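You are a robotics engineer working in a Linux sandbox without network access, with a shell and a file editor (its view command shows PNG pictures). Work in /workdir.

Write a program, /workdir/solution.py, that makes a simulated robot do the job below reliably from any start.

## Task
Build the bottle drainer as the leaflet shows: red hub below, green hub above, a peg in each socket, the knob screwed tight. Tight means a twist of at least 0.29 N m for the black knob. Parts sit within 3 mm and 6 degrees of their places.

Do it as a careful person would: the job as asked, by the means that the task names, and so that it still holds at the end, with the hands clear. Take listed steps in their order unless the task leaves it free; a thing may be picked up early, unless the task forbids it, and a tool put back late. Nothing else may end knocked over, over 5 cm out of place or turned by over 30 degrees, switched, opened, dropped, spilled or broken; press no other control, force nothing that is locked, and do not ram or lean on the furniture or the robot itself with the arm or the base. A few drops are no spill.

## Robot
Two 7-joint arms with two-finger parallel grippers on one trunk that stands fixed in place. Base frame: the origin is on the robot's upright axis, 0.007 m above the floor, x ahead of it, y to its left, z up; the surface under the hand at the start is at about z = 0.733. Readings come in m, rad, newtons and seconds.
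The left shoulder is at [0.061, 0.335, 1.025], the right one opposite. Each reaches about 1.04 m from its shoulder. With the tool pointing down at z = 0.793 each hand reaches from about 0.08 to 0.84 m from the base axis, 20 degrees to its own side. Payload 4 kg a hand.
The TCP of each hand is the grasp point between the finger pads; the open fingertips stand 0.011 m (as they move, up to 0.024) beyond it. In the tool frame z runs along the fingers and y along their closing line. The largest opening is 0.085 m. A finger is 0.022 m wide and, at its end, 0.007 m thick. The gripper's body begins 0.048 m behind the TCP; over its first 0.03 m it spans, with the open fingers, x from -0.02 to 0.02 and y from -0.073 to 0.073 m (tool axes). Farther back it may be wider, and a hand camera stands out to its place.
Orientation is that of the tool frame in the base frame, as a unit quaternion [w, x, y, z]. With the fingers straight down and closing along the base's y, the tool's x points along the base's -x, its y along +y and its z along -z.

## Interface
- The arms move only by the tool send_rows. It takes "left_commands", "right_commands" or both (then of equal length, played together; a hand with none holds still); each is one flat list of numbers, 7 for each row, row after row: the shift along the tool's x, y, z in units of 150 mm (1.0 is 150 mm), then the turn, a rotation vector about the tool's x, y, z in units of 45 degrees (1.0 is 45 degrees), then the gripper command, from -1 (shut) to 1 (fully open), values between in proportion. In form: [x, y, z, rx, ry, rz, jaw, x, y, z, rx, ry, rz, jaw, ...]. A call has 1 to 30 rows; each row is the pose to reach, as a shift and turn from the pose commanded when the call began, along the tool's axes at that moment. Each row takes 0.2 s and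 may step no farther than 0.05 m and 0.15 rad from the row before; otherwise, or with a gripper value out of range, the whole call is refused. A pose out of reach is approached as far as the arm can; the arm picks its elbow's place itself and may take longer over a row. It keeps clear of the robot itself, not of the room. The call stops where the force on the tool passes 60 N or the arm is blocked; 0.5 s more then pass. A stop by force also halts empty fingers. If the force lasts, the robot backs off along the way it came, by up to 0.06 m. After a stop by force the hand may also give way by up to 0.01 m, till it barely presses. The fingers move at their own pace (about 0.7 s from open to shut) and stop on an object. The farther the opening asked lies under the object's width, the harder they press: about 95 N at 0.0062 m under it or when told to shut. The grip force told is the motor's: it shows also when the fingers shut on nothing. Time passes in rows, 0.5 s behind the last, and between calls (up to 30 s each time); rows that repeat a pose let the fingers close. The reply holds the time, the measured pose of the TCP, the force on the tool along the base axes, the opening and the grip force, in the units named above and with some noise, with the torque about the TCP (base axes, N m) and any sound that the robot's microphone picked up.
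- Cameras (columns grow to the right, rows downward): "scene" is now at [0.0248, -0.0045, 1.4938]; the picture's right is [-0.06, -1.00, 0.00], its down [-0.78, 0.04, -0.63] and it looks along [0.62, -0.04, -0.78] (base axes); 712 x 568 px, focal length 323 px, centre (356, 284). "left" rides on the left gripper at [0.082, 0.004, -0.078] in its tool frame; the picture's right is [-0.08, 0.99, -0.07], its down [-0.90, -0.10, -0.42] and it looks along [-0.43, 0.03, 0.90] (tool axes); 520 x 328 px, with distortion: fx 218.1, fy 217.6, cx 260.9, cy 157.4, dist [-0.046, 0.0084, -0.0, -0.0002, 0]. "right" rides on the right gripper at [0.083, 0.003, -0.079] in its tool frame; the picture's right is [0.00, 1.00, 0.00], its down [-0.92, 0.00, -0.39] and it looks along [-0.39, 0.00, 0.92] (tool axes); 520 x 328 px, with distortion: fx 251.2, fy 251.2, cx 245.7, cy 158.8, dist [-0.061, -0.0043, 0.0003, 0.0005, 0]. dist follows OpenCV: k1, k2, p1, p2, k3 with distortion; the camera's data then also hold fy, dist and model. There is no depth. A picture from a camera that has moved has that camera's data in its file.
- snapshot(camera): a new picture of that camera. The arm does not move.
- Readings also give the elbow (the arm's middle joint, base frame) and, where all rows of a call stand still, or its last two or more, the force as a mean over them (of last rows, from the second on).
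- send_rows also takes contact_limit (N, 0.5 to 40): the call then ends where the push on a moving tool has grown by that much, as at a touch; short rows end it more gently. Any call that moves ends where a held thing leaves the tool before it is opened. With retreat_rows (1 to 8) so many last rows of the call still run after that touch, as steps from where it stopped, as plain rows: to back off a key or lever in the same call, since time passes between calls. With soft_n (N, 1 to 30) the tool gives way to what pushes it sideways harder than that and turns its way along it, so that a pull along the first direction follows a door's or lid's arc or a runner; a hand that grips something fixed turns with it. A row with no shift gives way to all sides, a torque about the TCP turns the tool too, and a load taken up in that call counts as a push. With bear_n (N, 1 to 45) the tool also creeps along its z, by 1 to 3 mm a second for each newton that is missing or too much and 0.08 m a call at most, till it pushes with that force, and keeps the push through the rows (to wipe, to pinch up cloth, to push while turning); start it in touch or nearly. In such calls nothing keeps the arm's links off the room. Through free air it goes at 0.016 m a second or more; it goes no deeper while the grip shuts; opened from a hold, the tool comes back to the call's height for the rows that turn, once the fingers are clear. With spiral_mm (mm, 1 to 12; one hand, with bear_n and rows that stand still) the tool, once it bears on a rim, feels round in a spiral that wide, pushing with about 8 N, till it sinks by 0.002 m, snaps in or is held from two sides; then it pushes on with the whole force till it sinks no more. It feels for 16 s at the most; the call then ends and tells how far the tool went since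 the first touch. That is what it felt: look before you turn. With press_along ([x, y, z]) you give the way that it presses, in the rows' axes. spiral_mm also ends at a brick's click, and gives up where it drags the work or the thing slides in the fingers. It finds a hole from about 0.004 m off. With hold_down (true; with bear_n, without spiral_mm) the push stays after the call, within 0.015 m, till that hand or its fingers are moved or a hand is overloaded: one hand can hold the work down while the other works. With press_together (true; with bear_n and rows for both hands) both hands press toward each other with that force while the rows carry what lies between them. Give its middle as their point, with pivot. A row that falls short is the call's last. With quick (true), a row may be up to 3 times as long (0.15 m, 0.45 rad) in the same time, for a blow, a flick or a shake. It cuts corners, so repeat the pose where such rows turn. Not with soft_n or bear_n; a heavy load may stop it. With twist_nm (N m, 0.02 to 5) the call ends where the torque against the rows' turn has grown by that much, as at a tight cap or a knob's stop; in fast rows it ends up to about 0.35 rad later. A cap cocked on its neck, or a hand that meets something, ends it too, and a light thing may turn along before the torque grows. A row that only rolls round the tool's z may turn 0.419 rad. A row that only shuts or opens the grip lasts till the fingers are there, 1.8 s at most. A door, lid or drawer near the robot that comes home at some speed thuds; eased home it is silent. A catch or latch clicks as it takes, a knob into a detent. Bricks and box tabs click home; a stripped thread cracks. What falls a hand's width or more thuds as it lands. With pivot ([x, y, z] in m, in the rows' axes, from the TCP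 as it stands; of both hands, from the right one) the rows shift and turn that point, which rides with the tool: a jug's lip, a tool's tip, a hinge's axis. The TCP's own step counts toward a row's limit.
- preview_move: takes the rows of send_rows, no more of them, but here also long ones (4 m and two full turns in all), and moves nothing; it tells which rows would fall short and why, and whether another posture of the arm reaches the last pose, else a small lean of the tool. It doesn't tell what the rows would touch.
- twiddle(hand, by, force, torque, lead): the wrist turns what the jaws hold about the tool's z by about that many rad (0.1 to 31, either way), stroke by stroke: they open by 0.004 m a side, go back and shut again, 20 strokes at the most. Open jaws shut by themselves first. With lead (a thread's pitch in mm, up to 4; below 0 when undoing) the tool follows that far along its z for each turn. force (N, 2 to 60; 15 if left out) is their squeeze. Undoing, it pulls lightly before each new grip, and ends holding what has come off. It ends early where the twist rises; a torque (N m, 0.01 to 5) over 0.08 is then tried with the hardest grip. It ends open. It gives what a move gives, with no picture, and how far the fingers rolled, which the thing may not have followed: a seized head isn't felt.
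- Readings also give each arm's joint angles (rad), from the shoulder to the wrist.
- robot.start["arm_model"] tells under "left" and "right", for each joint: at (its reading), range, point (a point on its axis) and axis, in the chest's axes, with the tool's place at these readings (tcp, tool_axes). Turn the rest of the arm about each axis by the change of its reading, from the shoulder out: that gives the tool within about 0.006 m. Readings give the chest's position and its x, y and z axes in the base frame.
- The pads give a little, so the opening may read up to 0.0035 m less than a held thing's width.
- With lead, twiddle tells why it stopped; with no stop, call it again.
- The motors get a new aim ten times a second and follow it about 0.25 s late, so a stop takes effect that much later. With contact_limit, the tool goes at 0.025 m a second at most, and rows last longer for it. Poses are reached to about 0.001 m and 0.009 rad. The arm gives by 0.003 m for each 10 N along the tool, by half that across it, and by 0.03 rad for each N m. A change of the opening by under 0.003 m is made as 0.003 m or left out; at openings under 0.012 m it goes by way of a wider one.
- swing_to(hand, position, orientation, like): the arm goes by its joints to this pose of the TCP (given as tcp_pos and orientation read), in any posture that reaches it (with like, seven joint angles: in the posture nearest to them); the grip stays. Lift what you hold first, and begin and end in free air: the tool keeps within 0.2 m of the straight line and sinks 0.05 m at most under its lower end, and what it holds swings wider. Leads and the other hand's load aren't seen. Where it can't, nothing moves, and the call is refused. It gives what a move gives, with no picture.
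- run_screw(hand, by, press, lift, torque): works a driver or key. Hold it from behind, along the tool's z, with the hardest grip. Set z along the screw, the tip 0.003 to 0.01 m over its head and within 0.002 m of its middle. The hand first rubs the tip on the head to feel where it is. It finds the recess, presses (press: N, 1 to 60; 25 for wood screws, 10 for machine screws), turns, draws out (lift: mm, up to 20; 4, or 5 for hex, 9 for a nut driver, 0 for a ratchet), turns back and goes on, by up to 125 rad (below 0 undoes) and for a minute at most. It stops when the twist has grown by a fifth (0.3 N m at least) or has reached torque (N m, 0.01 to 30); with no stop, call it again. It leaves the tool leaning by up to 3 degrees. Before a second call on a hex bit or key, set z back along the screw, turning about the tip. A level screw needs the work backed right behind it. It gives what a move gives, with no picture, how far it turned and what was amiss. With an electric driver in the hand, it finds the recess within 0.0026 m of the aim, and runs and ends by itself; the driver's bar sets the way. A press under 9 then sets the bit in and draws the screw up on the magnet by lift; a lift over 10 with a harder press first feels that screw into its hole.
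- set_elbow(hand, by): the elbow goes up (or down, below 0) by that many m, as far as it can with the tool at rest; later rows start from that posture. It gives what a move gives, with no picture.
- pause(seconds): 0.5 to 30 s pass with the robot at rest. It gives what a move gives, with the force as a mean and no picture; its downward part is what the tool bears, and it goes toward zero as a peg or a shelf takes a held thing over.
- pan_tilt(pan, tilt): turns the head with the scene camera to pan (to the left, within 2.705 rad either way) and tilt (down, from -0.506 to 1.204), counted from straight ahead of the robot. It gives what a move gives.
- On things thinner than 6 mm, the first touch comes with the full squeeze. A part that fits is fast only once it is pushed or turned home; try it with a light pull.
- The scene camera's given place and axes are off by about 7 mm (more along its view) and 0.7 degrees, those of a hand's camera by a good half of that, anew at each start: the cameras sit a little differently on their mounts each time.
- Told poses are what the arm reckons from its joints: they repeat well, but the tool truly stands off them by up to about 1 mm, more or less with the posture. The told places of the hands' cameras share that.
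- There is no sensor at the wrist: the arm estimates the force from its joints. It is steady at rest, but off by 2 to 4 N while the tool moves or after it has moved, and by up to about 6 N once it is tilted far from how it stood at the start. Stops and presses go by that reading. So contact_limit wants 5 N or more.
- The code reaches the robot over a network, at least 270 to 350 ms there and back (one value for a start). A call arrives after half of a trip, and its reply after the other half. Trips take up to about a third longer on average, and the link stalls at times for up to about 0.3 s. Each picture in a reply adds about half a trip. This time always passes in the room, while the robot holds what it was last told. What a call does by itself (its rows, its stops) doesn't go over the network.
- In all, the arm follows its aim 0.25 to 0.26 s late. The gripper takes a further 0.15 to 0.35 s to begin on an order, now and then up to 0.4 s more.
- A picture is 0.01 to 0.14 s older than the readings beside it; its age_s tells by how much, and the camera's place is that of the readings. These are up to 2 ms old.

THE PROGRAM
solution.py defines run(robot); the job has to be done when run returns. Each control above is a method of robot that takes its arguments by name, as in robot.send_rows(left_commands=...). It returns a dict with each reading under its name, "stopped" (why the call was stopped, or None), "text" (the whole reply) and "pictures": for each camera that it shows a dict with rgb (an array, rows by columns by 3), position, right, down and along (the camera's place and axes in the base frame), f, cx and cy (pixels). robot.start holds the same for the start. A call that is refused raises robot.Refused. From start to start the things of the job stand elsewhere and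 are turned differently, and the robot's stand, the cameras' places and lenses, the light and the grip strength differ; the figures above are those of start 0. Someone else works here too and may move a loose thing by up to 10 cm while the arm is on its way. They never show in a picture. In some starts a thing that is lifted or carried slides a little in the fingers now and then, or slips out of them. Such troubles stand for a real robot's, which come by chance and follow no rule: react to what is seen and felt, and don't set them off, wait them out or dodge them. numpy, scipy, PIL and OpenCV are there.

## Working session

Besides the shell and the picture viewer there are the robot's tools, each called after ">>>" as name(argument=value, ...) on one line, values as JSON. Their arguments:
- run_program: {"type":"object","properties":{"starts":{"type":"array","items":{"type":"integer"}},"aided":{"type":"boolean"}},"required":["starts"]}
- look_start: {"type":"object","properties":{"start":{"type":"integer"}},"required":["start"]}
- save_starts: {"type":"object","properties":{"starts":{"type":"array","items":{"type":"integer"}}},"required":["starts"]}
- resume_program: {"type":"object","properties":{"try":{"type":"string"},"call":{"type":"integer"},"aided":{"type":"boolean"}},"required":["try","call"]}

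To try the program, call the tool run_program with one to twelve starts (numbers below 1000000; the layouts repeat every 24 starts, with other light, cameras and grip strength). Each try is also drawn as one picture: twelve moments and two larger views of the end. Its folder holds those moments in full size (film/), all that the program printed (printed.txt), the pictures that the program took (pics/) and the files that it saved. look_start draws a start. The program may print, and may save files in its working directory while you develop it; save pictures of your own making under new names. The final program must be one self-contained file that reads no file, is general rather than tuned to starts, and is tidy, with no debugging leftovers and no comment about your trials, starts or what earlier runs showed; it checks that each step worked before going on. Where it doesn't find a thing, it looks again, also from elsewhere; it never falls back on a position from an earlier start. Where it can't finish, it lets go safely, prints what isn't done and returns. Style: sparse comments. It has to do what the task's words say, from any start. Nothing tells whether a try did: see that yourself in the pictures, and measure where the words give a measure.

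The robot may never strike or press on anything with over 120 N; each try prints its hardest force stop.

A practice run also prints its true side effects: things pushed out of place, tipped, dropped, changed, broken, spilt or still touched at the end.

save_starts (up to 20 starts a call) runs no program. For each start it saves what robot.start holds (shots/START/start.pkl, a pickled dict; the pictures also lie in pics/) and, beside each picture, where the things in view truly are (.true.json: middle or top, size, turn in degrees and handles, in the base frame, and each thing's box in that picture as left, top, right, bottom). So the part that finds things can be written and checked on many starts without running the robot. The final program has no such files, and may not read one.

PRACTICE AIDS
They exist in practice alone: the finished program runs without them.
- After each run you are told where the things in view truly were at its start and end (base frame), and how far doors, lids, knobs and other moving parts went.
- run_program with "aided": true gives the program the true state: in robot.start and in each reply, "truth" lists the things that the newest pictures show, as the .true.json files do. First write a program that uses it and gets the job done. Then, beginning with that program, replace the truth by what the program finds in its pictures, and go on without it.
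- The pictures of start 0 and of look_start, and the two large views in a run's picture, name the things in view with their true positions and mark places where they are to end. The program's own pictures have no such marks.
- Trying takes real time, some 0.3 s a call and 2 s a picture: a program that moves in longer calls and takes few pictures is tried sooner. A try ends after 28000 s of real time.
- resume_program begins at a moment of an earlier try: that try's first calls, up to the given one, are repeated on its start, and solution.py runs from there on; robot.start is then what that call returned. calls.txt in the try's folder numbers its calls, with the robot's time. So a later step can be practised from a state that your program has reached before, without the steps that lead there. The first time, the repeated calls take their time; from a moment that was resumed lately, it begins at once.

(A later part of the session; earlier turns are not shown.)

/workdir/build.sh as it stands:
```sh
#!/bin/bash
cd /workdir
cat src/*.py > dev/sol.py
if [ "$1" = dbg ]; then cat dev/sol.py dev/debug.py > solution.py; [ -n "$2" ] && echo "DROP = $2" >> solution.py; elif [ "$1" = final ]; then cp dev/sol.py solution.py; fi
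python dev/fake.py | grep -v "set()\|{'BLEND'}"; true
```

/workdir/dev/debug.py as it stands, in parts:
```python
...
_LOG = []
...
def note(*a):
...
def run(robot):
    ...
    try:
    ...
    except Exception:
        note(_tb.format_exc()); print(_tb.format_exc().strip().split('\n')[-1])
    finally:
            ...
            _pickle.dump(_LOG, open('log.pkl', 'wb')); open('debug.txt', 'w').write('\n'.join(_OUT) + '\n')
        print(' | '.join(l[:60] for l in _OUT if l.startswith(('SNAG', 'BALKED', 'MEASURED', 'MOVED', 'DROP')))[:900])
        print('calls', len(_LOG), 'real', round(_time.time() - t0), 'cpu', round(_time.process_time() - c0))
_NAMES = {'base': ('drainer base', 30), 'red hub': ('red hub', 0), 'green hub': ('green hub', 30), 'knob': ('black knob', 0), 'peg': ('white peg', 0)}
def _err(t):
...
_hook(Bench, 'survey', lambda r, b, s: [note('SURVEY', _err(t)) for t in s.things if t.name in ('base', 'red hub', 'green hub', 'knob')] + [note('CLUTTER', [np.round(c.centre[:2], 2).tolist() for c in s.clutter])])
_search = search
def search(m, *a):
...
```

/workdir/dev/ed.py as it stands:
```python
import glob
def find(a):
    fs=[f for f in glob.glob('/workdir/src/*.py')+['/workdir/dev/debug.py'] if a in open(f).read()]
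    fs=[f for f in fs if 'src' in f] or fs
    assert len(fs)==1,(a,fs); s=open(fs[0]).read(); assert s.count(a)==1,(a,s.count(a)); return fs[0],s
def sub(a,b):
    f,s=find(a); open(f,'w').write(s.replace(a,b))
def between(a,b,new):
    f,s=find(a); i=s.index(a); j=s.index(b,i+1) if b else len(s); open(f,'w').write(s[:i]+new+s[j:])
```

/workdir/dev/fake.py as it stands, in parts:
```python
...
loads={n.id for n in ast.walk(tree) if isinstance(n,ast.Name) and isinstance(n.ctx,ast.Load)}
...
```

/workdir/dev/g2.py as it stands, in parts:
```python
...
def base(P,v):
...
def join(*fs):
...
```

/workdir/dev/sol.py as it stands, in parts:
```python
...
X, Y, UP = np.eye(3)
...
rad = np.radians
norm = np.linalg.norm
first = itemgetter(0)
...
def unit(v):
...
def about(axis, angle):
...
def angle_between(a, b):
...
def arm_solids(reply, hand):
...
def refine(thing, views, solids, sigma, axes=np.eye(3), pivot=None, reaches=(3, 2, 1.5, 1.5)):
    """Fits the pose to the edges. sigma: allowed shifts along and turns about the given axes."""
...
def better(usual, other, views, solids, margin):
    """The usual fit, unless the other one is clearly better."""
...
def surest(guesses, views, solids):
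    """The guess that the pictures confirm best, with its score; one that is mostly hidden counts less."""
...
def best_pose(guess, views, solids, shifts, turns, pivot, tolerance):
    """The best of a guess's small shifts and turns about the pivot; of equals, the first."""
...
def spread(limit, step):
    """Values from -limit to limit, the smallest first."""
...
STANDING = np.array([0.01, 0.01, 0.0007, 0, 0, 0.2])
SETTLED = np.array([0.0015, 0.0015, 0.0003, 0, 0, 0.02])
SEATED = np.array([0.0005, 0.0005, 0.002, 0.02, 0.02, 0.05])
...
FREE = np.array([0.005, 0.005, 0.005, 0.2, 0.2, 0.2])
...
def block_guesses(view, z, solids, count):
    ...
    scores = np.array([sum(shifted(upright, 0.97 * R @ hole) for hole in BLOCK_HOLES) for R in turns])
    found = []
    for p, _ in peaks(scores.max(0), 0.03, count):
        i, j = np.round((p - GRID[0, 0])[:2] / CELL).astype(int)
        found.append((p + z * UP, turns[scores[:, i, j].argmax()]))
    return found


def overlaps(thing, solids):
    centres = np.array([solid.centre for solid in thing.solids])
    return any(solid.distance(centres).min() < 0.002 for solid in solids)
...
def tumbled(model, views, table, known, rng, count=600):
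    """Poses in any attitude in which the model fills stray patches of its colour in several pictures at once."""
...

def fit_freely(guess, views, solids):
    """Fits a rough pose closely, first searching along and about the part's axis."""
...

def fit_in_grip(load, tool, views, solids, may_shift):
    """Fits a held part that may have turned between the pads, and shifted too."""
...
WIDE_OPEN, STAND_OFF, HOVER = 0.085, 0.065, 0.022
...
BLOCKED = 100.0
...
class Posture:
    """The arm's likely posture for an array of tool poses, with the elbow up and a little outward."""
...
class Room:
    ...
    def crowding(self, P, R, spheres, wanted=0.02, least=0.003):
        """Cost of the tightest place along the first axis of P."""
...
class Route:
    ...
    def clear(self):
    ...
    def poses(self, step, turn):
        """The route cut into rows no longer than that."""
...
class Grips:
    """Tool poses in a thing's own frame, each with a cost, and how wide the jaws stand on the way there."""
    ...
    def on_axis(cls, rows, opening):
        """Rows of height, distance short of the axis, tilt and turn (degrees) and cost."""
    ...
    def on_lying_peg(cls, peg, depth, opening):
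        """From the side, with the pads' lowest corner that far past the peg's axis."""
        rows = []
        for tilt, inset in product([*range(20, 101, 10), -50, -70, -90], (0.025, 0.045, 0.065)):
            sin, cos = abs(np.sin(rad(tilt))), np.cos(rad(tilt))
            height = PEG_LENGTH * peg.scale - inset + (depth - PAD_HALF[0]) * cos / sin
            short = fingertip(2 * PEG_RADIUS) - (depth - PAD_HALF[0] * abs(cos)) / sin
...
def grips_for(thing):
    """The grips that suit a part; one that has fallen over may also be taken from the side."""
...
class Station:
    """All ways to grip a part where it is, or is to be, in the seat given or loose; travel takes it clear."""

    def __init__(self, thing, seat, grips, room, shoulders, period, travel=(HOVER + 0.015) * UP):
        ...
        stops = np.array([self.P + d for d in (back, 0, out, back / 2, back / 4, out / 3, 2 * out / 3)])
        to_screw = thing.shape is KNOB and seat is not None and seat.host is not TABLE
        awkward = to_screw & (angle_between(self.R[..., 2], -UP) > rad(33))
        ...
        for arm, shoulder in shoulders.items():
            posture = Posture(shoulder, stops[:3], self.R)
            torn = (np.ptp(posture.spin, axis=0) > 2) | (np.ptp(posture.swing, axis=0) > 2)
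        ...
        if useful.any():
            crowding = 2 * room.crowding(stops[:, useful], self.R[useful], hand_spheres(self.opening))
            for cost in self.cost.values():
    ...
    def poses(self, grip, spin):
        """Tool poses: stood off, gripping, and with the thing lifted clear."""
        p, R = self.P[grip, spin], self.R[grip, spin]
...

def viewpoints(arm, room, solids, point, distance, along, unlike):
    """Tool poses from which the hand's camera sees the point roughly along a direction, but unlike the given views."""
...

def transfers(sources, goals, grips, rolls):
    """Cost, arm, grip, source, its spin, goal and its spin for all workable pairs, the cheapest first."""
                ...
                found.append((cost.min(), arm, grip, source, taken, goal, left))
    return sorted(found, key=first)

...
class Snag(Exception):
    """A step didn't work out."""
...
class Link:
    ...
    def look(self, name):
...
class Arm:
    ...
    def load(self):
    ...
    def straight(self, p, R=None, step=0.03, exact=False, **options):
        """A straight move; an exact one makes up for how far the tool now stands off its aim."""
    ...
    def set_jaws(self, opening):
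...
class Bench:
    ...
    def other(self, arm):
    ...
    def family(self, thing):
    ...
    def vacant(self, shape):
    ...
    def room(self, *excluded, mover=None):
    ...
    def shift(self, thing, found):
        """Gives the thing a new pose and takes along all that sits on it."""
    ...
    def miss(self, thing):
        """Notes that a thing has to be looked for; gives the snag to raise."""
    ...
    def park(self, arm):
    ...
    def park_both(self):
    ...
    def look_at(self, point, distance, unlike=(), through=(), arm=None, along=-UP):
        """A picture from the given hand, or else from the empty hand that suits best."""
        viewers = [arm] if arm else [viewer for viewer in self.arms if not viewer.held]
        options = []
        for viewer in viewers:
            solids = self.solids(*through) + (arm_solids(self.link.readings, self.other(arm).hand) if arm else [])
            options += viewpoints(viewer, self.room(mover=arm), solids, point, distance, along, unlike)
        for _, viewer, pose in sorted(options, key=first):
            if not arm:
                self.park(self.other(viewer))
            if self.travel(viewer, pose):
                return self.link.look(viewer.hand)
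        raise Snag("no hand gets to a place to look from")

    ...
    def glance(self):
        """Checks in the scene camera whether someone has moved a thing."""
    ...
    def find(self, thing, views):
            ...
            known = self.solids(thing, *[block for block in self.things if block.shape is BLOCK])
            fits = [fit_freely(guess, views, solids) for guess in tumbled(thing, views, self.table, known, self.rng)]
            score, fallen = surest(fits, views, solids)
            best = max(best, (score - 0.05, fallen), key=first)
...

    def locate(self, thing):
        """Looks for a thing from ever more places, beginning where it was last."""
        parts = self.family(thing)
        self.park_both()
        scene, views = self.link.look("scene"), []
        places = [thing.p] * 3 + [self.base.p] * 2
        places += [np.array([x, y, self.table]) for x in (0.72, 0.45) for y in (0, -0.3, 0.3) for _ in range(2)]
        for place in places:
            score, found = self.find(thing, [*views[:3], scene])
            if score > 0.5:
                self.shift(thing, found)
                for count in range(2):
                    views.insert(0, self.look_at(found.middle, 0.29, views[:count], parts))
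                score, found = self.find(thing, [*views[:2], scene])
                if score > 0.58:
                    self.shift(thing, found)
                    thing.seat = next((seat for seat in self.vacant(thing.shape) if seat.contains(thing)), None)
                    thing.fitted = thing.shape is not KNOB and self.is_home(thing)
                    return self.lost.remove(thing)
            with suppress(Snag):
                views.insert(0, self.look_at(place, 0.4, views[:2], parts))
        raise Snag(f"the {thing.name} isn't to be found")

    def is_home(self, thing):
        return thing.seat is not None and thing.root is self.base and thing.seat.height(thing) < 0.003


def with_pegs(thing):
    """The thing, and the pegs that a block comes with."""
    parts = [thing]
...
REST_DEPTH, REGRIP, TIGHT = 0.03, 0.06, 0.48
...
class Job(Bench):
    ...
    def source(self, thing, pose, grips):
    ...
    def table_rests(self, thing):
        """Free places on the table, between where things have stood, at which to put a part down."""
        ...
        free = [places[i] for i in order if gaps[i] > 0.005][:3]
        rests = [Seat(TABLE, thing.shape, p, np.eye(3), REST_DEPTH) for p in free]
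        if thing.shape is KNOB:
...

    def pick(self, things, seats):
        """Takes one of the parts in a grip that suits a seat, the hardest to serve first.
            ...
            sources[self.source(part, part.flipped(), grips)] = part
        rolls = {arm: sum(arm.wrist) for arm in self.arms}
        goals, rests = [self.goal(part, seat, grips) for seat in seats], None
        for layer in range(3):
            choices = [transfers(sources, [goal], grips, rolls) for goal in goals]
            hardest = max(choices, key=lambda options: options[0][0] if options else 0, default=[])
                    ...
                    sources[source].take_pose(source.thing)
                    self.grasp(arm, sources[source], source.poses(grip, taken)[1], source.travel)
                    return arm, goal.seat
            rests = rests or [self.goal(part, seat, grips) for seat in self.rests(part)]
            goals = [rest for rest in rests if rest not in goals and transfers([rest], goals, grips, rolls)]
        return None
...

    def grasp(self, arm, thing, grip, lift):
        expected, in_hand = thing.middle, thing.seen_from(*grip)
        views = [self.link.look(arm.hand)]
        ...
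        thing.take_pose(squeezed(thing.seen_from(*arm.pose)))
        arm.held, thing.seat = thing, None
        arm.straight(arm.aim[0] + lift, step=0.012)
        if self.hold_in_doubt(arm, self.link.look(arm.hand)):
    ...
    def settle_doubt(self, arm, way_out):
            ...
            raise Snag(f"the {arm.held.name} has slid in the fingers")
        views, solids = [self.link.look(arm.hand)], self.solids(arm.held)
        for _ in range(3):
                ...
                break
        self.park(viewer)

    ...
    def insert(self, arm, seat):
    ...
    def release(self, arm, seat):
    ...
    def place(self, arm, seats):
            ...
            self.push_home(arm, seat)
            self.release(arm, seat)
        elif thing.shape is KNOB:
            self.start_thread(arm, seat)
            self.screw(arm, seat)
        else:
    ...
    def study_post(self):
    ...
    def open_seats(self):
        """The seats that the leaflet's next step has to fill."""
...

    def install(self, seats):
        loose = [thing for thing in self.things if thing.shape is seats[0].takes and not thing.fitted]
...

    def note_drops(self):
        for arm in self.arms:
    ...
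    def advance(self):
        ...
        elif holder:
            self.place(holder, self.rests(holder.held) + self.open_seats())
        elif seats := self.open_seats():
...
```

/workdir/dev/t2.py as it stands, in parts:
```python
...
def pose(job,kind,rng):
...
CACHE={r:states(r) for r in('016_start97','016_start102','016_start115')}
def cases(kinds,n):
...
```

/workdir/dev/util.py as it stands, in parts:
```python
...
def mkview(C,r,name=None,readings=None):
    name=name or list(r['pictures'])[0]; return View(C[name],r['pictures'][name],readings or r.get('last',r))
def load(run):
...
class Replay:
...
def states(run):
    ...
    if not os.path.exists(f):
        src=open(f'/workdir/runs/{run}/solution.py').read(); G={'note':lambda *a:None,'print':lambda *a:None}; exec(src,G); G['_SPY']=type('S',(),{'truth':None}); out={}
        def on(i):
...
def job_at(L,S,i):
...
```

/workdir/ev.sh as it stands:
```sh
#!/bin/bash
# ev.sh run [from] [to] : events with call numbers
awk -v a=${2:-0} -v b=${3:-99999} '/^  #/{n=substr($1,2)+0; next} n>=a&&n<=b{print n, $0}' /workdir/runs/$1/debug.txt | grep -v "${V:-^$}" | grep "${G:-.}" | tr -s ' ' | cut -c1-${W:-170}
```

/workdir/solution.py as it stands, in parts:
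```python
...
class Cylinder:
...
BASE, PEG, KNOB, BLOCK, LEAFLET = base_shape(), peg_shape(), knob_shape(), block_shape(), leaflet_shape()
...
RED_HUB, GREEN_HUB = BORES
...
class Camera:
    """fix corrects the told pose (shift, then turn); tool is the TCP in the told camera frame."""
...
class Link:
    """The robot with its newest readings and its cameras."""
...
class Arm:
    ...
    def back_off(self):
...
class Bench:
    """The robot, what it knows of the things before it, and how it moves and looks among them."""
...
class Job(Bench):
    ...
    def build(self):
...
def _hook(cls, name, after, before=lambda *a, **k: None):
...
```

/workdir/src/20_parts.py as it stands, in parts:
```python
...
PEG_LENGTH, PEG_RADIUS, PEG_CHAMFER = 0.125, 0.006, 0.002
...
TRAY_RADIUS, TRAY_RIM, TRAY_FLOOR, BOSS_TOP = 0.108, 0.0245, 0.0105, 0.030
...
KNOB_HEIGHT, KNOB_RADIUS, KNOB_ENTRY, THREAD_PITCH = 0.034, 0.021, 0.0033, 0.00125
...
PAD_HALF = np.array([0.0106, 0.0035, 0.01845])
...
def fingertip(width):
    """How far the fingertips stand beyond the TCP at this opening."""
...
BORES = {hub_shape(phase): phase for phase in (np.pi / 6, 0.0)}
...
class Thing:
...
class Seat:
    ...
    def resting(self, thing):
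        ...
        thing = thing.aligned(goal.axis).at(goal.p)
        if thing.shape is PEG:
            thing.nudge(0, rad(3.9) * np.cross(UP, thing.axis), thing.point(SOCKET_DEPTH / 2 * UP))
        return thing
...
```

```bash
cd /workdir/dev && cat > e1.py <<'E'
from ed import *
between('''    """All ways to grip a part where it is''','''        to_screw = thing''','''    """All ways to grip a part where it is, or is to be, in the seat given or loose, and to take it clear."""

    def __init__(self, thing, seat, grips, room, shoulders, period, travel=None):
        self.thing, self.seat, self.opening = thing, seat, grips.opening
        spins = thing.R @ about(UP, np.arange(0, 6.28, period or rad(15)))
        P, self.R = thing.p + np.einsum("kij,gj->gki", spins, grips.p), spins @ grips.R[:, None]
        back = -STAND_OFF * self.R[..., 2]
        if travel is None:
            travel = (HOVER + seat.depth) * seat.way_out if seat else 0.014 * UP + 0.4 * back
        self.stops = np.array([P + d for d in (back, 0, travel, back / 2, back / 4, travel / 3, 2 * travel / 3)])
''')
sub('Posture(shoulder, stops[:3], self.R)','Posture(shoulder, self.stops[:3], self.R)')
sub('room.crowding(stops[:, useful]','room.crowding(self.stops[:, useful]')
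between('''        """Tool poses: stood off, gripping''','def viewpoints','''        """Tool poses: stood off, gripping, and with the thing taken clear."""
        return [(p, self.R[grip, spin]) for p in self.stops[:3, grip, spin]]


''')
sub('source.poses(grip, taken)[1], source.travel)','*source.poses(grip, taken)[1:])')
sub('''    def grasp(self, arm, thing, grip, lift):
        expected, in_hand = thing.middle, thing.seen_from(*grip)''','''    def grasp(self, arm, thing, grip, lifted):
        expected, in_hand, lift = thing.middle, thing.seen_from(*grip), lifted[0] - grip[0]''')
sub('''-50, -70, -90], (0.025, 0.045, 0.065)):''','''-50, -70, -90], (0.01, 0.025, 0.04, 0.055)):''')
sub('''- inset + (depth - PAD_HALF[0]) * cos / sin''','''- inset + (depth * cos - PAD_HALF[0] * np.sign(round(cos, 1))) / sin''')
E
python e1.py; ../build.sh; python - <<'E'
from util import *
p=Thing('peg',PEG,[0,0,0],np.eye(3),1.)
for d in(.0042,-.006):
  g=Grips.on_lying_peg(p,d,.02)
  for P,R,c in list(zip(g.p,g.R,g.cost))[::4]:
    C=[P+R@[x,0,fingertip(.012)] for x in(.0106,-.0106)]
    print(round(np.degrees(angle_between(R[:,2],-UP))),R[:,2].round(2),[(1e3*(c-[0,0,.125]))[[0,2]].round(1) for c in C],round(c,2))
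E
```

```text
20 [ 0.34  0.   -0.94] [array([-15.7, -17.3]), array([  4.2, -10. ])] 1.1
30 [ 0.5   0.   -0.87] [array([-14.2, -20.6]), array([  4.2, -10. ])] 0.46
40 [ 0.64  0.   -0.77] [array([-12. , -23.6]), array([  4.2, -10. ])] 0.14
50 [ 0.77  0.   -0.64] [array([ -9.4, -26.2]), array([  4.2, -10. ])] 0.14
60 [ 0.87  0.   -0.5 ] [array([ -6.4, -28.4]), array([  4.2, -10. ])] 0.46
70 [ 0.94  0.   -0.34] [array([ -3.1, -29.9]), array([  4.2, -10. ])] 1.1
80 [ 0.98  0.   -0.17] [array([  0.5, -30.9]), array([  4.2, -10. ])] 2.06
90 [ 1.  0. -0.] [array([  4.2, -20.6]), array([4.2, 0.6])] 3.34
100 [0.98 0.   0.17] [array([  4.2, -10. ]), array([ 0.5, 10.9])] 4.94
50 [-0.77  0.   -0.64] [array([ -4.2, -10. ]), array([  9.4, -26.2])] 1.14
70 [-0.94  0.   -0.34] [array([ -4.2, -10. ]), array([  3.1, -29.9])] 2.1
90 [-1.  0. -0.] [array([-4.2,  0.6]), array([ -4.2, -20.6])] 4.34
20 [ 0.34  0.   -0.94] [array([-25.9, -17.3]), array([ -6., -10.])] 1.1
30 [ 0.5   0.   -0.87] [array([-24.4, -20.6]), array([ -6., -10.])] 0.46
40 [ 0.64  0.   -0.77] [array([-22.2, -23.6]), array([ -6., -10.])] 0.14
50 [ 0.77  0.   -0.64] [array([-19.6, -26.2]), array([ -6., -10.])] 0.14
60 [ 0.87  0.   -0.5 ] [array([-16.6, -28.4]), array([ -6., -10.])] 0.46
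70 [ 0.94  0.   -0.34] [array([-13.3, -29.9]), array([ -6., -10.])] 1.1
80 [ 0.98  0.   -0.17] [array([ -9.7, -30.9]), array([ -6., -10.])] 2.06
90 [ 1.  0. -0.] [array([ -6. , -20.6]), array([-6. ,  0.6])] 3.34
100 [0.98 0.   0.17] [array([ -6., -10.]), array([-9.7, 10.9])] 4.94
50 [-0.77  0.   -0.64] [array([  6., -10.]), array([ 19.6, -26.2])] 1.14
70 [-0.94  0.   -0.34] [array([  6., -10.]), array([ 13.3, -29.9])] 2.1
90 [-1.  0. -0.] [array([6. , 0.6]), array([  6. , -20.6])] 4.34
```

```bash
cd /workdir/dev && cat > e1.py <<'E'
from ed import *
between('''        """From the side, with the pads''','''        return cls.on_axis(rows, opening)''','''        """From the side, with the pads' lowest corner that far past the peg's axis."""
        rows = []
        for tilt, inset in product([*range(20, 91, 10), -50, -65, -80], (0.012, 0.025, 0.04, 0.055)):
            sin, cos = abs(np.sin(rad(tilt))), np.cos(rad(tilt))
            height = PEG_LENGTH * peg.scale - inset + (depth * cos - PAD_HALF[0]) / sin
            short = fingertip(2 * PEG_RADIUS) - (depth - PAD_HALF[0] * cos) / sin
            rows.append((height, short, tilt, 0, ((abs(tilt) - 45) / 25) ** 2 + (tilt < 0) + 20 * abs(inset - 0.025)))
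''')
E
python e1.py; ../build.sh
cat > t3.py <<'E'
from t2 import *
def ok(job,peg,grips,room,tr=None):
    return any((c<BLOCKED).any() for q in (peg,peg.flipped()) for t in (tr(q) if tr else [None]) for c in Station(q,None,grips,room,job.shoulders,None,t).cost.values())
def one(a):
    run,i,kind,seed=a; L,S=CACHE[run]; job,v=job_at(L,S,i); rng=np.random.default_rng(seed)
    for arm in job.arms: arm.held=None
    F=[t for t in job.things if t.root is job.base and t.shape is PEG]
    peg=pose(job,kind,rng); g=grips_for(peg); F.sort(key=lambda t:norm(t.top-peg.middle))
    if kind=='tray':
        low=lambda q:[.012*UP]
        return kind,len(F),ok(job,peg,g,job.room()),ok(job,peg,g,job.room(),low),ok(job,peg,g,job.room(*F[:1])),ok(job,peg,g,job.room(*F[:2])),ok(job,peg,g,job.room(*F[:4])),ok(job,peg,g,job.room(*F))
    return kind,len(F),ok(job,peg,g,job.room()),ok(job,peg,Grips.on_lying_peg(peg,-PEG_RADIUS,0.),job.room(),lambda q:[.04*q.axis,-.04*q.axis])
if __name__=='__main__':
    R=mp.Pool(2).map(one,cases(('rim','tray','block'),20))
    for k in('rim','tray','block'): print(k,np.mean([r[1:] for r in R if r[0]==k],0),np.mean([any(r[2:]) for r in R if r[0]==k]))
E
time OMP_NUM_THREADS=1 python t3.py; cd ..; G="HOLD\|INSERTED" ./ev.sh 017_start105 167 195;  G="HOLD\|INSERTED" ./ev.sh 017_start106 180 205
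```

```text
rim [5.7167 0.2167 0.9167] 0.9166666666666666
tray [5.3833 0.5667 0.45   0.5833 0.7    0.85   0.9   ] 0.9
block [5.4333 0.45   0.8667] 0.8666666666666667
179 HOLD phi 70 ag 0.81 vis 0.60 d [0.1 0.5 0.3] r [-0.1 -0. 0.2] | peg err [0.7 0.7 0.9] tilt 89.9/90
182 HOLD phi 70 ag 0.79 vis 0.60 d [-0. 0. 0.1] r [ 0. -0. 0.] | peg err [ 0.7 -0.1 0.2] tilt 40.5/140
185 INSERTED peg red hub [0. 0.] h 0.0
192 HOLD phi 70 ag 0.92 vis 0.57 d [ 0.4 0.5 -0.2] r [-0.1 0.1 0.2] | peg err [-0.4 0.2 0.6] tilt 90.0/90
195 HOLD phi 70 ag 0.70 vis 0.57 d [ 0.4 -0. -0.1] r [0. 0.1 0. ] | peg err [-1. -1. -0.1] tilt 40.6/139
198 INSERTED peg red hub [0. 0.] h -0.2
real	0m44.486s
user	1m16.787s
sys	0m2.869s
```

```bash
cd /workdir/dev && cat > e1.py <<'E'
from ed import *
between('def fit_freely','def fit_in_grip','''def fit_freely(guess, views, solids, floors):
    """Fits a rough pose closely, first searching along and about the part's axis. A peg tends to lie flat."""
    for _ in range(2):
        turns = np.outer(spread((guess.shape.period or 0) / 2, 0.1), guess.axis)
        guess = best_pose(guess, views, solids, np.outer(spread(0.015, 0.001), guess.axis), turns, guess.middle, 2.0)
        guess = refine(guess, views, solids, FREE, pivot=guess.middle, reaches=(4, 2.5, 1.5))
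    if guess.shape is not PEG:
        return guess
    flat = guess.aligned(unit(guess.axis * [1, 1, 0]))
    sink = min(guess.middle[2] - PEG_RADIUS * guess.scale - floors, key=abs)
    if abs(guess.axis[2]) < 0.1 and abs(sink) < 0.007:
        flat = refine(flat.at(flat.p + guess.middle - flat.middle - sink * UP), views, solids, LYING, pivot=flat.middle)
        guess = better(flat, guess, views, solids, 0.08)
    guess = guess.flipped() if guess.axis[2] < 0 else guess
    return guess.at(guess.p, about(UP, np.arctan2(guess.axis[1], guess.axis[0]))).aligned(guess.axis)


''')
sub('''SETTLED = ''','''LYING = np.array([0.01, 0.01, 0, 0, 0, 0.2])
SETTLED = ''')
between('''        viewers = [arm] if arm else''','''        raise Snag("no hand gets''','''        viewers = [arm] if arm else [viewer for viewer in self.arms if not viewer.held]
        solids = self.solids(*through) + (arm_solids(self.link.readings, self.other(arm).hand) if arm else [])
        for farther in (1, 1.2, 1.45):
            options = [viewpoints(viewer, self.room(mover=arm), solids, point, farther * distance, along, unlike)
                       for viewer in viewers]
            for _, viewer, pose in sorted(sum(options, []), key=first):
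                if not arm:
                    self.park(self.other(viewer))
                if self.travel(viewer, pose):
                    return self.link.look(viewer.hand)
''')
between('''            fits = [fit_freely(guess''','''            score, fallen''','''            floors = self.table + np.array([0, TRAY_FLOOR * self.base.scale])
            fits = [fit_freely(guess, views, solids, floors)
                    for guess in [thing, *tumbled(thing, views, self.table, known, self.rng)]]
''')
between('''    def locate(self''','''    def is_home''','''    def locate(self, thing):
        """Looks for a thing from ever more places, beginning where it was last."""
        parts, last = self.family(thing), thing.at(thing.p)
        self.park_both()
        scene, views = self.link.look("scene"), []
        places = [thing.p] * 3 + [self.base.p] * 3
        places += [np.array([x, y, self.table]) for x in (0.72, 0.45) for y in (0, -0.3, 0.3) for _ in range(2)]
        for place in places:
            score, found = self.find(thing, [*views[:3], scene])
            if score > 0.5:
                self.shift(thing, found)
                with suppress(Snag):
                    for count in range(2):
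                        views.insert(0, self.look_at(found.middle, 0.29, views[:count], parts))
                    score, found = self.find(thing, [*views[:2], scene])
                    if score > 0.58:
                        return self.recover(thing, found)
                self.shift(thing, last)
            with suppress(Snag):
                views.insert(0, self.look_at(place, 0.4, views[:2], parts))
        raise Snag(f"the {thing.name} isn't to be found")

    def recover(self, thing, found):
        self.shift(thing, found)
        self.lost.remove(thing)
        thing.seat = next((seat for seat in self.vacant(thing.shape) if seat.contains(thing)), None)
        thing.fitted = thing.shape is not KNOB and self.is_home(thing)

''')
between('''        rests = [Seat(TABLE, thing.shape, p, np.eye(3)''','''    def pick''','''        headings = about(UP, rad(np.arange(0, 360, 45)))
        if thing.shape is PEG:
            leans = [R @ about(Y, rad(lean)) for lean in (90, 60, 30) for R in headings]
            return [Seat(TABLE, PEG, p + PEG_RADIUS * UP - R[:, 2] * [0.06, 0.06, 0], R, REST_DEPTH)
                    for R, p in product(leans, free)]
        rests = [Seat(TABLE, thing.shape, p, np.eye(3), REST_DEPTH) for p in free]
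        if thing.shape is KNOB:
            on_flat = headings @ about(Y, np.pi / 2) @ about(UP, KNOB.period / 2)
            rise = KNOB_RADIUS * np.cos(KNOB.period / 2) * thing.scale * UP
            rests += [Seat(TABLE, KNOB, p + rise - 0.02 * R[:, 2], R, REST_DEPTH, KNOB.period)
                      for p, R in product(free, on_flat)]
        return rests

    def rests(self, thing):
        holes = [seat for seat in self.vacant(thing.shape) if seat.host.shape is BLOCK]
        return holes if thing.shape is PEG else self.table_rests(thing)

''')
sub('''        rolls = {arm: sum(arm.wrist) for arm in self.arms}
''','')
sub('transfers(sources, [goal], grips, rolls)','transfers(sources, [goal], grips)')
sub('transfers([rest], goals, grips, rolls)','transfers([rest], goals, grips)')
between('def transfers(','        fetch = ','''def transfers(sources, goals, grips):
    """Cost, arm, grip, source, its spin, goal and its spin for all workable pairs, the cheapest first."""
    found = []
    for source, goal in product(sources, goals):
      for arm in source.cost:
''')
between('''    found = []
    for source, goal in product(sources, goals):''','''    return sorted(found''','''    found = []
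    for source, goal, arm in [(source, goal, arm) for source in sources for goal in goals for arm in source.cost]:
        fetch = source.cost[arm] + 0.05 * np.abs(source.spin[arm] - sum(arm.wrist)) + grips.cost[:, None]
        turning = 0.08 * np.abs(source.spin[arm][:, :, None] - goal.spin[arm][:, None])
        for grip, cost in enumerate(fetch[:, :, None] + goal.cost[arm][:, None] + turning):
            taken, left = np.unravel_index(cost.argmin(), cost.shape)
            if cost.min() < BLOCKED:
                found.append((cost.min(), arm, grip, source, taken, goal, left))
''')
between('''        views, solids = [self.link.look(arm.hand)], self.solids(arm.held)''','''        self.park(viewer)''','''        views, solids, load = [self.link.look(arm.hand)], self.solids(arm.held), arm.load
        for _ in range(4):
            views.append(self.look_at(load.middle, 0.24, views[1:], [arm.held], viewer, side))
            fits = [fit_in_grip(load, arm.pose, views, solids, may_shift) for may_shift in (False, True)]
            score, fit = surest([load, *fits], views, solids)
            if score > 0.65 and len(views) > 2:
                break
        arm.held.take_pose(fit.seen_from(*arm.pose))
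''')
sub('''        if thing.shape is PEG:
            thing.nudge(0''','''        if self.host.shape in BORES:
            thing.nudge(0''')
sub('''            self.release(arm, seat)
        elif thing.shape is KNOB:''','''            self.release(arm, seat)
            if thing.shape is PEG:
                self.miss(thing)
        elif thing.shape is KNOB:''')
between('''    def install(self''','''    def note_drops''','''    def carry(self, things, seats):
        """Takes one of the parts to one of the seats, or to a rest on the way; false if there is no way to."""
        if picked := self.pick(things, seats):
            self.place(picked[0], picked[1:])
        return bool(picked)

    def drag_clear(self, peg):
        """Draws a lying peg lengthwise, under the shut fingertips, to where it can be gripped."""
        grips, touches, options = grips_for(peg), Grips.on_lying_peg(peg, -PEG_RADIUS, 0.0), []
        for pose, distance in product((peg, peg.flipped()), (0.04, 0.07, 0.1)):
            travel = distance * unit(pose.axis * [1, 1, 0])
            touching = Station(pose, None, touches, self.room(peg), self.shoulders, None, travel)
            options += transfers([touching], [self.source(peg, pose.at(pose.p + travel), grips)], grips)
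        for _, arm, touch, touching, spin, _, _ in sorted(options, key=first)[:20]:
            before, (p, R), drawn = touching.poses(touch, spin)
            self.park(self.other(arm))
            arm.set_jaws(0.0)
            if self.travel(arm, before, [(p, R), drawn]):
                for height in (0.006, -0.005):
                    arm.straight(p + height * UP, R, 0.01, exact=True, contact_limit=7)
                arm.straight(arm.aim[0] + drawn[0] - p, step=0.005, bear_n=7, press_along=(-UP @ R).tolist())
                arm.straight(arm.aim[0] + 0.012 * UP)
                self.miss(peg)
                return True
        return False

    def make_way(self, stray):
        """Gives the hand room at a part that has fallen into a tight place."""
        if stray.shape is PEG and abs(stray.axis[2]) < 0.3 and self.drag_clear(stray):
            return True
        above = [peg for peg in self.things
                 if peg.shape is PEG and peg.fitted and norm((peg.middle - stray.middle)[:2]) < 0.1]
        above.sort(key=lambda peg: norm(peg.top - stray.middle))
        return any(self.carry([peg], self.rests(peg)) for peg in above)

    def install(self, seats):
        loose = [thing for thing in self.things if thing.shape is seats[0].takes and not thing.fitted]
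        strays = [thing for thing in loose if thing.root.shape is not BLOCK]
        self.glance()
        if seats[0].takes in BORES:
            self.study_post()
        if not self.carry(strays[:1] or loose, seats) and not (strays and self.make_way(strays[0])):
            raise Snag(f"no way found to bring the {loose[0].name} to its place")

''')
sub('''        arm.held, thing.seat = thing, None
''','''        arm.held, thing.seat, thing.fitted = thing, None, False
''')
sub('self.rests(holder.held) + self.open_seats())','self.rests(holder.held) + self.open_seats() + self.table_rests(holder.held))')
E
python e1.py; ../build.sh
```

```text
(no output)
```

```bash
cd /workdir/dev && cat > e1.py <<'E'
from ed import *
sub('''                arm.straight(arm.aim[0] + 0.012 * UP)
''','''                arm.straight(arm.aim[0] + 0.012 * UP)
                arm.back_off()
''')
E
python e1.py
cat > resume.py <<'E'
"""resume.py run call [extra code] : solution.py that goes on from the state of that run before that call"""
from util import *
import base64,os
run,n=sys.argv[1],int(sys.argv[2]); L=load(run); G={'print':lambda *a:None}; exec(open(f'/workdir/runs/{run}/solution.py').read(),G); G['_SPY']=type('S',(),{'truth':None})
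job=G['Job'](Replay(L[:n]))
try: job.build()
except Replay.End as e: print('state at',e)
T=job.things; d=lambda t:t and (t.name,t.p,t.R,t.scale,t.seat and (T.index(t.seat.host),t.seat.host.seats.index(t.seat)),t.fitted)
S=dict(things=[d(t) for t in T],lost=[T.index(t) for t in job.lost],places=job.places,table=job.table,clutter=[(c.a,c.b,c.radius) for c in job.clutter],
  cams={k:c.__dict__ for k,c in job.link.cameras.items()},arms=[(a.aim,a.opening,d(a.held)) for a in job.arms],readings={k:v for k,v in job.link.readings.items() if k not in('pictures','truth')})
os.system('/workdir/build.sh dbg')
open('/workdir/solution.py','a').write('''
import base64
_S=_pickle.loads(base64.b64decode(%r))
def _li(s,robot):
    s.robot,s.readings,s.cameras=robot,_S['readings'],{}
    for k,v in _S['cams'].items(): s.cameras[k]=Camera.__new__(Camera); s.cameras[k].__dict__.update(v)
Link.__init__=_li
def _restore(r,b,job,robot):
    SH={'base':BASE,'peg':PEG,'knob':KNOB,'block':BLOCK,'leaflet':LEAFLET,'red hub':RED_HUB,'green hub':GREEN_HUB}; mk=lambda d:d and Thing(d[0],SH[d[0]],*d[1:4])
    T=job.things=[mk(d) for d in _S['things']]
    for t,d in zip(T,_S['things']): t.seat=d[4] and T[d[4][0]].seats[d[4][1]]; t.fitted=d[5]
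    job.base=T[0]; job.lost=[T[i] for i in _S['lost']]; job.places=_S['places']; job.table=_S['table']; job.clutter=[Cylinder(*c) for c in _S['clutter']]
    for a,(aim,o,h) in zip(job.arms,_S['arms']): a.aim,a.opening,a.held=aim,o,mk(h)
_hook(Job,'__init__',_restore)
def _stop_after(n):
    c=[0]
    def f(*a):
        c[0]+=1
        if c[0]>=n: raise RuntimeError('enough')
    _hook(Job,'confirm',f)
%s
'''%(base64.b64encode(pickle.dumps(S)).decode(),' '.join(sys.argv[3:])))
E
../build.sh; python resume.py 017_start106 300 "_stop_after(1)"; grep -n "" ../runs/017_start106/calls.txt | sed -n '1,3p;298,302p' | cut -c1-120
```

```text
state at (300, 'snapshot')
1:1 0.3 s preview_move
2:2 4.8 s send_rows
3:3 5.2 s preview_move
298:298 540.3 s preview_move
299:299 543.5 s send_rows
300:300 543.8 s snapshot
301:301 546.2 s preview_move
302:302 548.0 s send_rows
```

>>> resume_program(try="017_start106", call=299, aided=true)

```text
start 106: the program ran to its end; ended at 1115 s after 250 calls; force stops 0; side effects: none; picture: runs/018_start106/film.png
truly, at the start (base frame, m): drainer base middle [0.66, 0.093, 0.845], turned -19.0 degrees; white peg middle [0.613, 0.301, 0.811], turned -142.0 degrees; white peg middle [0.655, 0.325, 0.811], turned -78.0 degrees; white peg middle [0.698, 0.35, 0.811], turned -112.0 degrees; white peg middle [0.636, 0.26, 0.811], turned 19.0 degrees; white peg middle [0.679, 0.285, 0.811], turned -23.0 degrees; white peg middle [0.721, 0.309, 0.811], turned 53.0 degrees; red hub middle [0.535, -0.278, 0.783], turned 11.0 degrees; white peg middle [0.6, -0.147, 0.811], turned 38.0 degrees; white peg middle [0.646, -0.128, 0.811], turned -145.0 degrees; white peg middle [0.691, -0.108, 0.811], turned -82.0 degrees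; white peg middle [0.619, -0.19, 0.811], turned 40.0 degrees; white peg middle [0.664, -0.171, 0.811], turned 41.0 degrees; white peg middle [0.709, -0.152, 0.811], turned 27.0 degrees; green hub middle [0.476, 0.117, 0.783], turned 160.0 degrees; black knob middle [0.847, -0.209, 0.759], turned 14.0 degrees
truly, at the end (base frame, m): drainer base middle [0.662, 0.092, 0.845], turned -18.0 degrees; white peg middle [0.728, 0.107, 0.916], turned 125.0 degrees; white peg middle [0.655, 0.325, 0.811], turned -78.0 degrees; white peg middle [0.698, 0.35, 0.811], turned -112.0 degrees; white peg middle [0.61, 0.047, 0.833], turned -9.0 degrees; white peg middle [0.679, 0.285, 0.811], turned -23.0 degrees; white peg middle [0.721, 0.309, 0.811], turned 53.0 degrees; red hub middle [0.662, 0.093, 0.813], turned 102.0 degrees; white peg middle [0.727, 0.071, 0.832], turned 98.0 degrees; white peg middle [0.596, 0.114, 0.833], turned -141.0 degrees; white peg middle [0.648, 0.16, 0.833], turned 66.0 degrees; white peg middle [0.713, 0.139, 0.832], turned 57.0 degrees; white peg middle [0.676, 0.025, 0.833], turned 10.0 degrees; white peg middle [0.709, -0.001, 0.748], turned 128.0 degrees; green hub middle [0.661, 0.092, 0.896], turned 163.0 degrees; black knob middle [0.847, -0.209, 0.759], turned 14.0 degrees
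truly, parts that move: green mailer right front ear turns from 90 (shut) to 0 (open) degrees: -0 at the start, -0 to -0 on the way, -0 at the end; green mailer front wall turns from 90 (shut) to 0 (open) degrees: 0 at the start, 0 to 0 on the way, 0 at the end; green mailer right wall top turns from 90 (shut) to 0 (open) degrees: 0 at the start, 0 to 0 on the way, 0 at the end; green mailer right inner wall turns from 90 (shut) to 0 (open) degrees: 0 at the start, 0 to 0 on the way, 0 at the end
Not in place: knob, peg, peg, peg, peg.
RuntimeError: enough
SNAG the peg isn't to be found | MEASURED d [-0.4  0.8 -0.4] r [0.  0.2 0.4] | peg err [-0.  
calls 251 real 480 cpu 85
```

```bash
cd /workdir; ./ev.sh 018_start106 | head -70 | cut -c1-130
```

```text
3 FIND peg 1 0.56 peg err [-15.9 30.7 82.7] tilt 42.7/42
11 FIND peg 3 0.51 peg err [ -58.2 -116.9 24.9] tilt 83.3/90
14 FIND peg 4 0.34 peg err [ -72.8 -128.6 18.4] tilt 75.8/90
19 FIND peg 4 0.33 peg err [ -72.3 -129.2 14.1] tilt 72.5/90
24 FIND peg 4 0.40 peg err [ 0.3 -150.7 62.7] tilt 0.3/90
27 FIND peg 4 0.36 peg err [ -60.6 -116.4 29.4] tilt 87.8/90
32 FIND peg 4 0.37 peg err [ 0.3 -150.7 62.8] tilt 0.3/90
35 FIND peg 4 0.54 peg err [ -59.9 -114.8 26.2] tilt 87.9/90
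41 FIND peg 3 0.52 peg err [-15.8 31. 82.9] tilt 42.6/42
47 FIND peg 4 0.47 peg err [-8.6 31. 76. ] tilt 43.7/42
52 FIND peg 4 0.60 peg err [-0. 32.1 67.4] tilt 45.7/42
58 FIND peg 3 0.45 peg err [ -62.4 -104.2 41.8] tilt 63.6/90
63 FIND peg 4 0.49 peg err [-7.3 33. 73.3] tilt 43.7/42
66 FIND peg 4 0.66 peg err [ 5. 35.4 60.4] tilt 43.8/42
72 FIND peg 3 0.39 peg err [14.6 35.3 49.6] tilt 43.6/42
78 FIND peg 4 0.40 peg err [-126.8 203.8 -27.2] tilt 80.5/0
81 FIND peg 4 0.32 peg err [353.7 335. -38.7] tilt 58.5/0
84 FIND peg 4 0.70 peg err [ 3.8 30.6 64.1] tilt 45.5/42
90 FIND peg 3 0.37 peg err [ 26.5 -27.8 96.6] tilt 43.0/43
95 FIND peg 4 0.37 peg err [ 26.5 -27.8 96.6] tilt 43.0/43
98 FIND peg 4 0.52 peg err [-1.5 33.9 67. ] tilt 43.4/42
104 FIND peg 3 0.47 peg err [ -59.9 -122.3 45.9] tilt 34.2/90
107 FIND peg 4 0.41 peg err [ 24.3 -43. 27.1] tilt 1.9/0
112 FIND peg 4 0.45 peg err [ 22.3 -36.6 28.9] tilt 2.4/0
115 SNAG the peg isn't to be found
118 FIND peg 1 0.60 peg err [-16.1 30.5 82.5] tilt 43.0/42
126 FIND peg 3 0.43 peg err [-14.6 31.4 80.8] tilt 43.0/42
131 FIND peg 4 0.42 peg err [-14.7 31.3 80.9] tilt 42.9/42
134 FIND peg 4 0.40 peg err [-13.8 31.5 80.8] tilt 43.1/42
139 FIND peg 4 0.43 peg err [-43.5 -20. 21.3] tilt 45.8/90
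144 FIND peg 4 0.54 peg err [ -53.9 -122.1 13.7] tilt 76.0/90
150 FIND peg 3 0.56 peg err [-16.8 30.4 83.1] tilt 43.2/42
153 FIND peg 4 0.76 peg err [-11.6 31.3 74.7] tilt 43.2/42
159 FIND peg 3 0.45 peg err [ 20.9 -37.3 27.7] tilt 2.4/0
162 FIND peg 4 0.38 peg err [ 21.4 -36.9 26.9] tilt 2.5/0
167 FIND peg 4 0.55 peg err [ 1. -1.3 -5.7] tilt 80.6/90
173 FIND peg 3 0.44 peg err [-16.1 30.4 82.5] tilt 43.1/42
178 FIND peg 4 0.56 peg err [ 2. 32.2 63.2] tilt 43.9/42
184 FIND peg 3 0.54 peg err [ 0.7 -34. 78. ] tilt 42.4/42
189 FIND peg 4 0.55 peg err [ 3.8 35. 61.8] tilt 43.4/42
197 FIND peg 3 0.44 peg err [ -76.8 -114.9 36.4] tilt 80.9/90
202 FIND peg 4 0.42 peg err [ 23.9 -37.5 28.4] tilt 2.4/0
207 FIND peg 4 0.63 peg err [ -62.4 -155.1 10.4] tilt 75.9/90
213 FIND peg 3 0.60 peg err [-16.1 30.5 82.5] tilt 43.0/42
213 LOCATED green hub True peg err [-16.1 30.5 82.5] tilt 43.0/42
217 GRASP peg left
218 TRACK block True ag 0.78 vis 0.97 d [-0.3 -0.3 0.1] r [ 0. -0. 0.1] | peg err [-0.4 -0.1 -0.3] tilt 0.0/0
221 TRACK block True ag 0.77 vis 1.72 d [ 0.1 0.1 -0. ] r [ 0. 0. -0.1] | peg err [-0.3 0.1 -0.3] tilt 0.0/0
224 HOLD phi 60 ag 0.71 vis 0.61 d [-0.3 0.3 0.4] r [-0. -0.1 0.1] | peg err [-0.4 -0.2 -0.7] tilt 0.1/0
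227 HOLD SLID phi 60 ag 0.57 vis 0.60 d [ 0.1 -0.2 0.1] r [ 0. 0. -0.1] | peg err [-0.7 -0.7 -0.8] tilt 40.0/40
239 MEASURED d [-0.4 0.8 -0.4] r [0. 0.2 0.4] | peg err [-0. 0.1 0.4] tilt 59.9/60
242 TRACK base True ag 0.17 vis 0.04 d [0. 0. 0.] r [0. 0. 0.] | green hub err [-1. 0. -0.3] tilt 0.2/0 dyaw -0.4
245 INSERTED peg green hub [0. 0.] h 0.1
248 TRACK base True ag 0.79 vis 0.35 d [-0.1 1.1 0.2] r [ 0. -0. 0.4] | peg err [-0.6 1.3 0.5] tilt 42.3/43
248 CONFIRM ag 0.77 vis 0.68 h -0.8 | peg err [-1. 1. -0.2] tilt 42.4/43
250 Traceback (most recent call last):
250 File "solution.py", line 2074, in run
250 _run(_SPY)
250 ~~~~^^^^^^
250 File "solution.py", line 2031, in run
250 job.build()
250 ~~~~~~~~~^^
250 File "solution.py", line 1991, in build
250 if self.advance():
250 ~~~~~~~~~~~~^^
250 File "solution.py", line 1981, in advance
250 self.install(seats)
250 ~~~~~~~~~~~~^^^^^^^
250 File "solution.py", line 1958, in install
250 if not self.carry(strays[:1] or loose, seats) and not (strays and self.make_way(strays[0])):
```

```bash
cd /workdir/dev && cat > collect.py <<'E'

_CASES = []
def _dump(job):
    T = job.things; d = lambda t: t and (t.name, t.p, t.R, t.scale, t.seat and (T.index(t.seat.host), t.seat.host.seats.index(t.seat)), t.fitted)
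    return dict(things=[d(t) for t in T], table=job.table, cams={k: dict(c.__dict__) for k, c in job.link.cameras.items()})
def _locate(job, thing):
    parts = job.family(thing); job.park_both(); case = _dump(job); case['index'] = job.things.index(thing); views = []; ids = []; seen = []
    def took(v):
        views.append(v); ids.append(len(_LOG) - 1); seen.extend(x for x in _SPY.truth if x['name'] == _NAMES[thing.name][0])
    if thing.name in ('block', 'base'): return _old_locate(job, thing)
    took(job.link.look('scene'))
    for place in [thing.p] * 3 + [job.base.p] * 2:
        with suppress(Snag): took(job.look_at(place, 0.4, views[1:][-2:], parts))
    others = [t.middle for t in job.things if t.shape is thing.shape and t is not thing] + _GONE
    new = [x for x in seen if min([norm(x['centre'] - m) for m in others] + [1]) > 0.008 and x['centre'][2] > 0.6]
    case['ids'] = ids; case['truth'] = new[-1] if new else None; case['close'] = 0; _CASES.append(case); _LOG[0][1]['cases'] = _CASES
    if not new:
        note('LANDED nowhere'); return _forget(job, thing)
    x = new[-1]; c = np.array(x['centre']); note('LANDED', thing.name, np.round(c - job.base.p, 3), 'r %.3f' % norm((c - job.base.p)[:2]), x['tilt'])
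    thing.p = np.array([*c[:2], job.table])
    with suppress(Snag):
        for k in range(2): took(job.look_at(c, 0.29, views[len(views) - k:], parts)); case['close'] += 1
    solids = job.solids(thing); G = []
    for a in rad(np.arange(0, 360, 10)):
        g = thing.at(c, about(UP, a) @ about(Y, rad(x['tilt']))); G.append(fit_freely(g.at(2 * c - g.middle), views[-3:], solids, job.table + np.array([0, TRAY_FLOOR * thing.scale])))
    score, f = surest([g for g in G if norm(g.middle - c) < 0.006] or G, views[-3:], solids); case['fit'] = f.p, f.R
    job.recover(thing, f); note('LOCATED %.2f' % score, _err(f))
_GONE = []
def _forget(job, thing):
    if thing in job.lost: job.lost.remove(thing)
    if thing.shape is not PEG: raise RuntimeError('lost')
    _GONE.append(thing.middle); job.things.remove(thing); s = job.open_seats()[0]; s.host.seats.remove(s)
_old_locate = Bench.locate; Bench.locate = _locate
_mw = Job.make_way
def _make_way(job, stray):
    stray._n = getattr(stray, '_n', 0) + 1
    r = stray._n < 5 and _mw(job, stray); note('MAKEWAY', r)
    if not r: _forget(job, stray)
    return True
Job.make_way = _make_way
def _end(*a): raise RuntimeError('enough')
Job.screw = _end
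E
python - <<'E'
s=open('debug.py').read()
s=s.replace("_search = search","_hook(Job, 'drag_clear', lambda r, *a: note('DRAGGED', r))\n_search = search")
s=s.replace("startswith(('SNAG', 'BALKED', 'MEASURED', 'MOVED', 'DROP'))","startswith(('SNAG', 'BALKED', 'MEASURED', 'MOVED', 'LANDED', 'DRAGGED', 'MAKEWAY')) and 'slipped' not in l and \"peg isn't where\" not in l")
s=s.replace("note(_tb.format_exc()); print","note(' / '.join(_tb.format_exc().split('\\n')[-8:])); print")
open('debug.py','w').write(s)
E
cd ..; ./build.sh dbg "{'peg':(0.6,6),'red hub':(0.5,1),'green hub':(0.5,1),'knob':(1,1)}"; cat dev/collect.py >> solution.py
```

```text
(no output)
```

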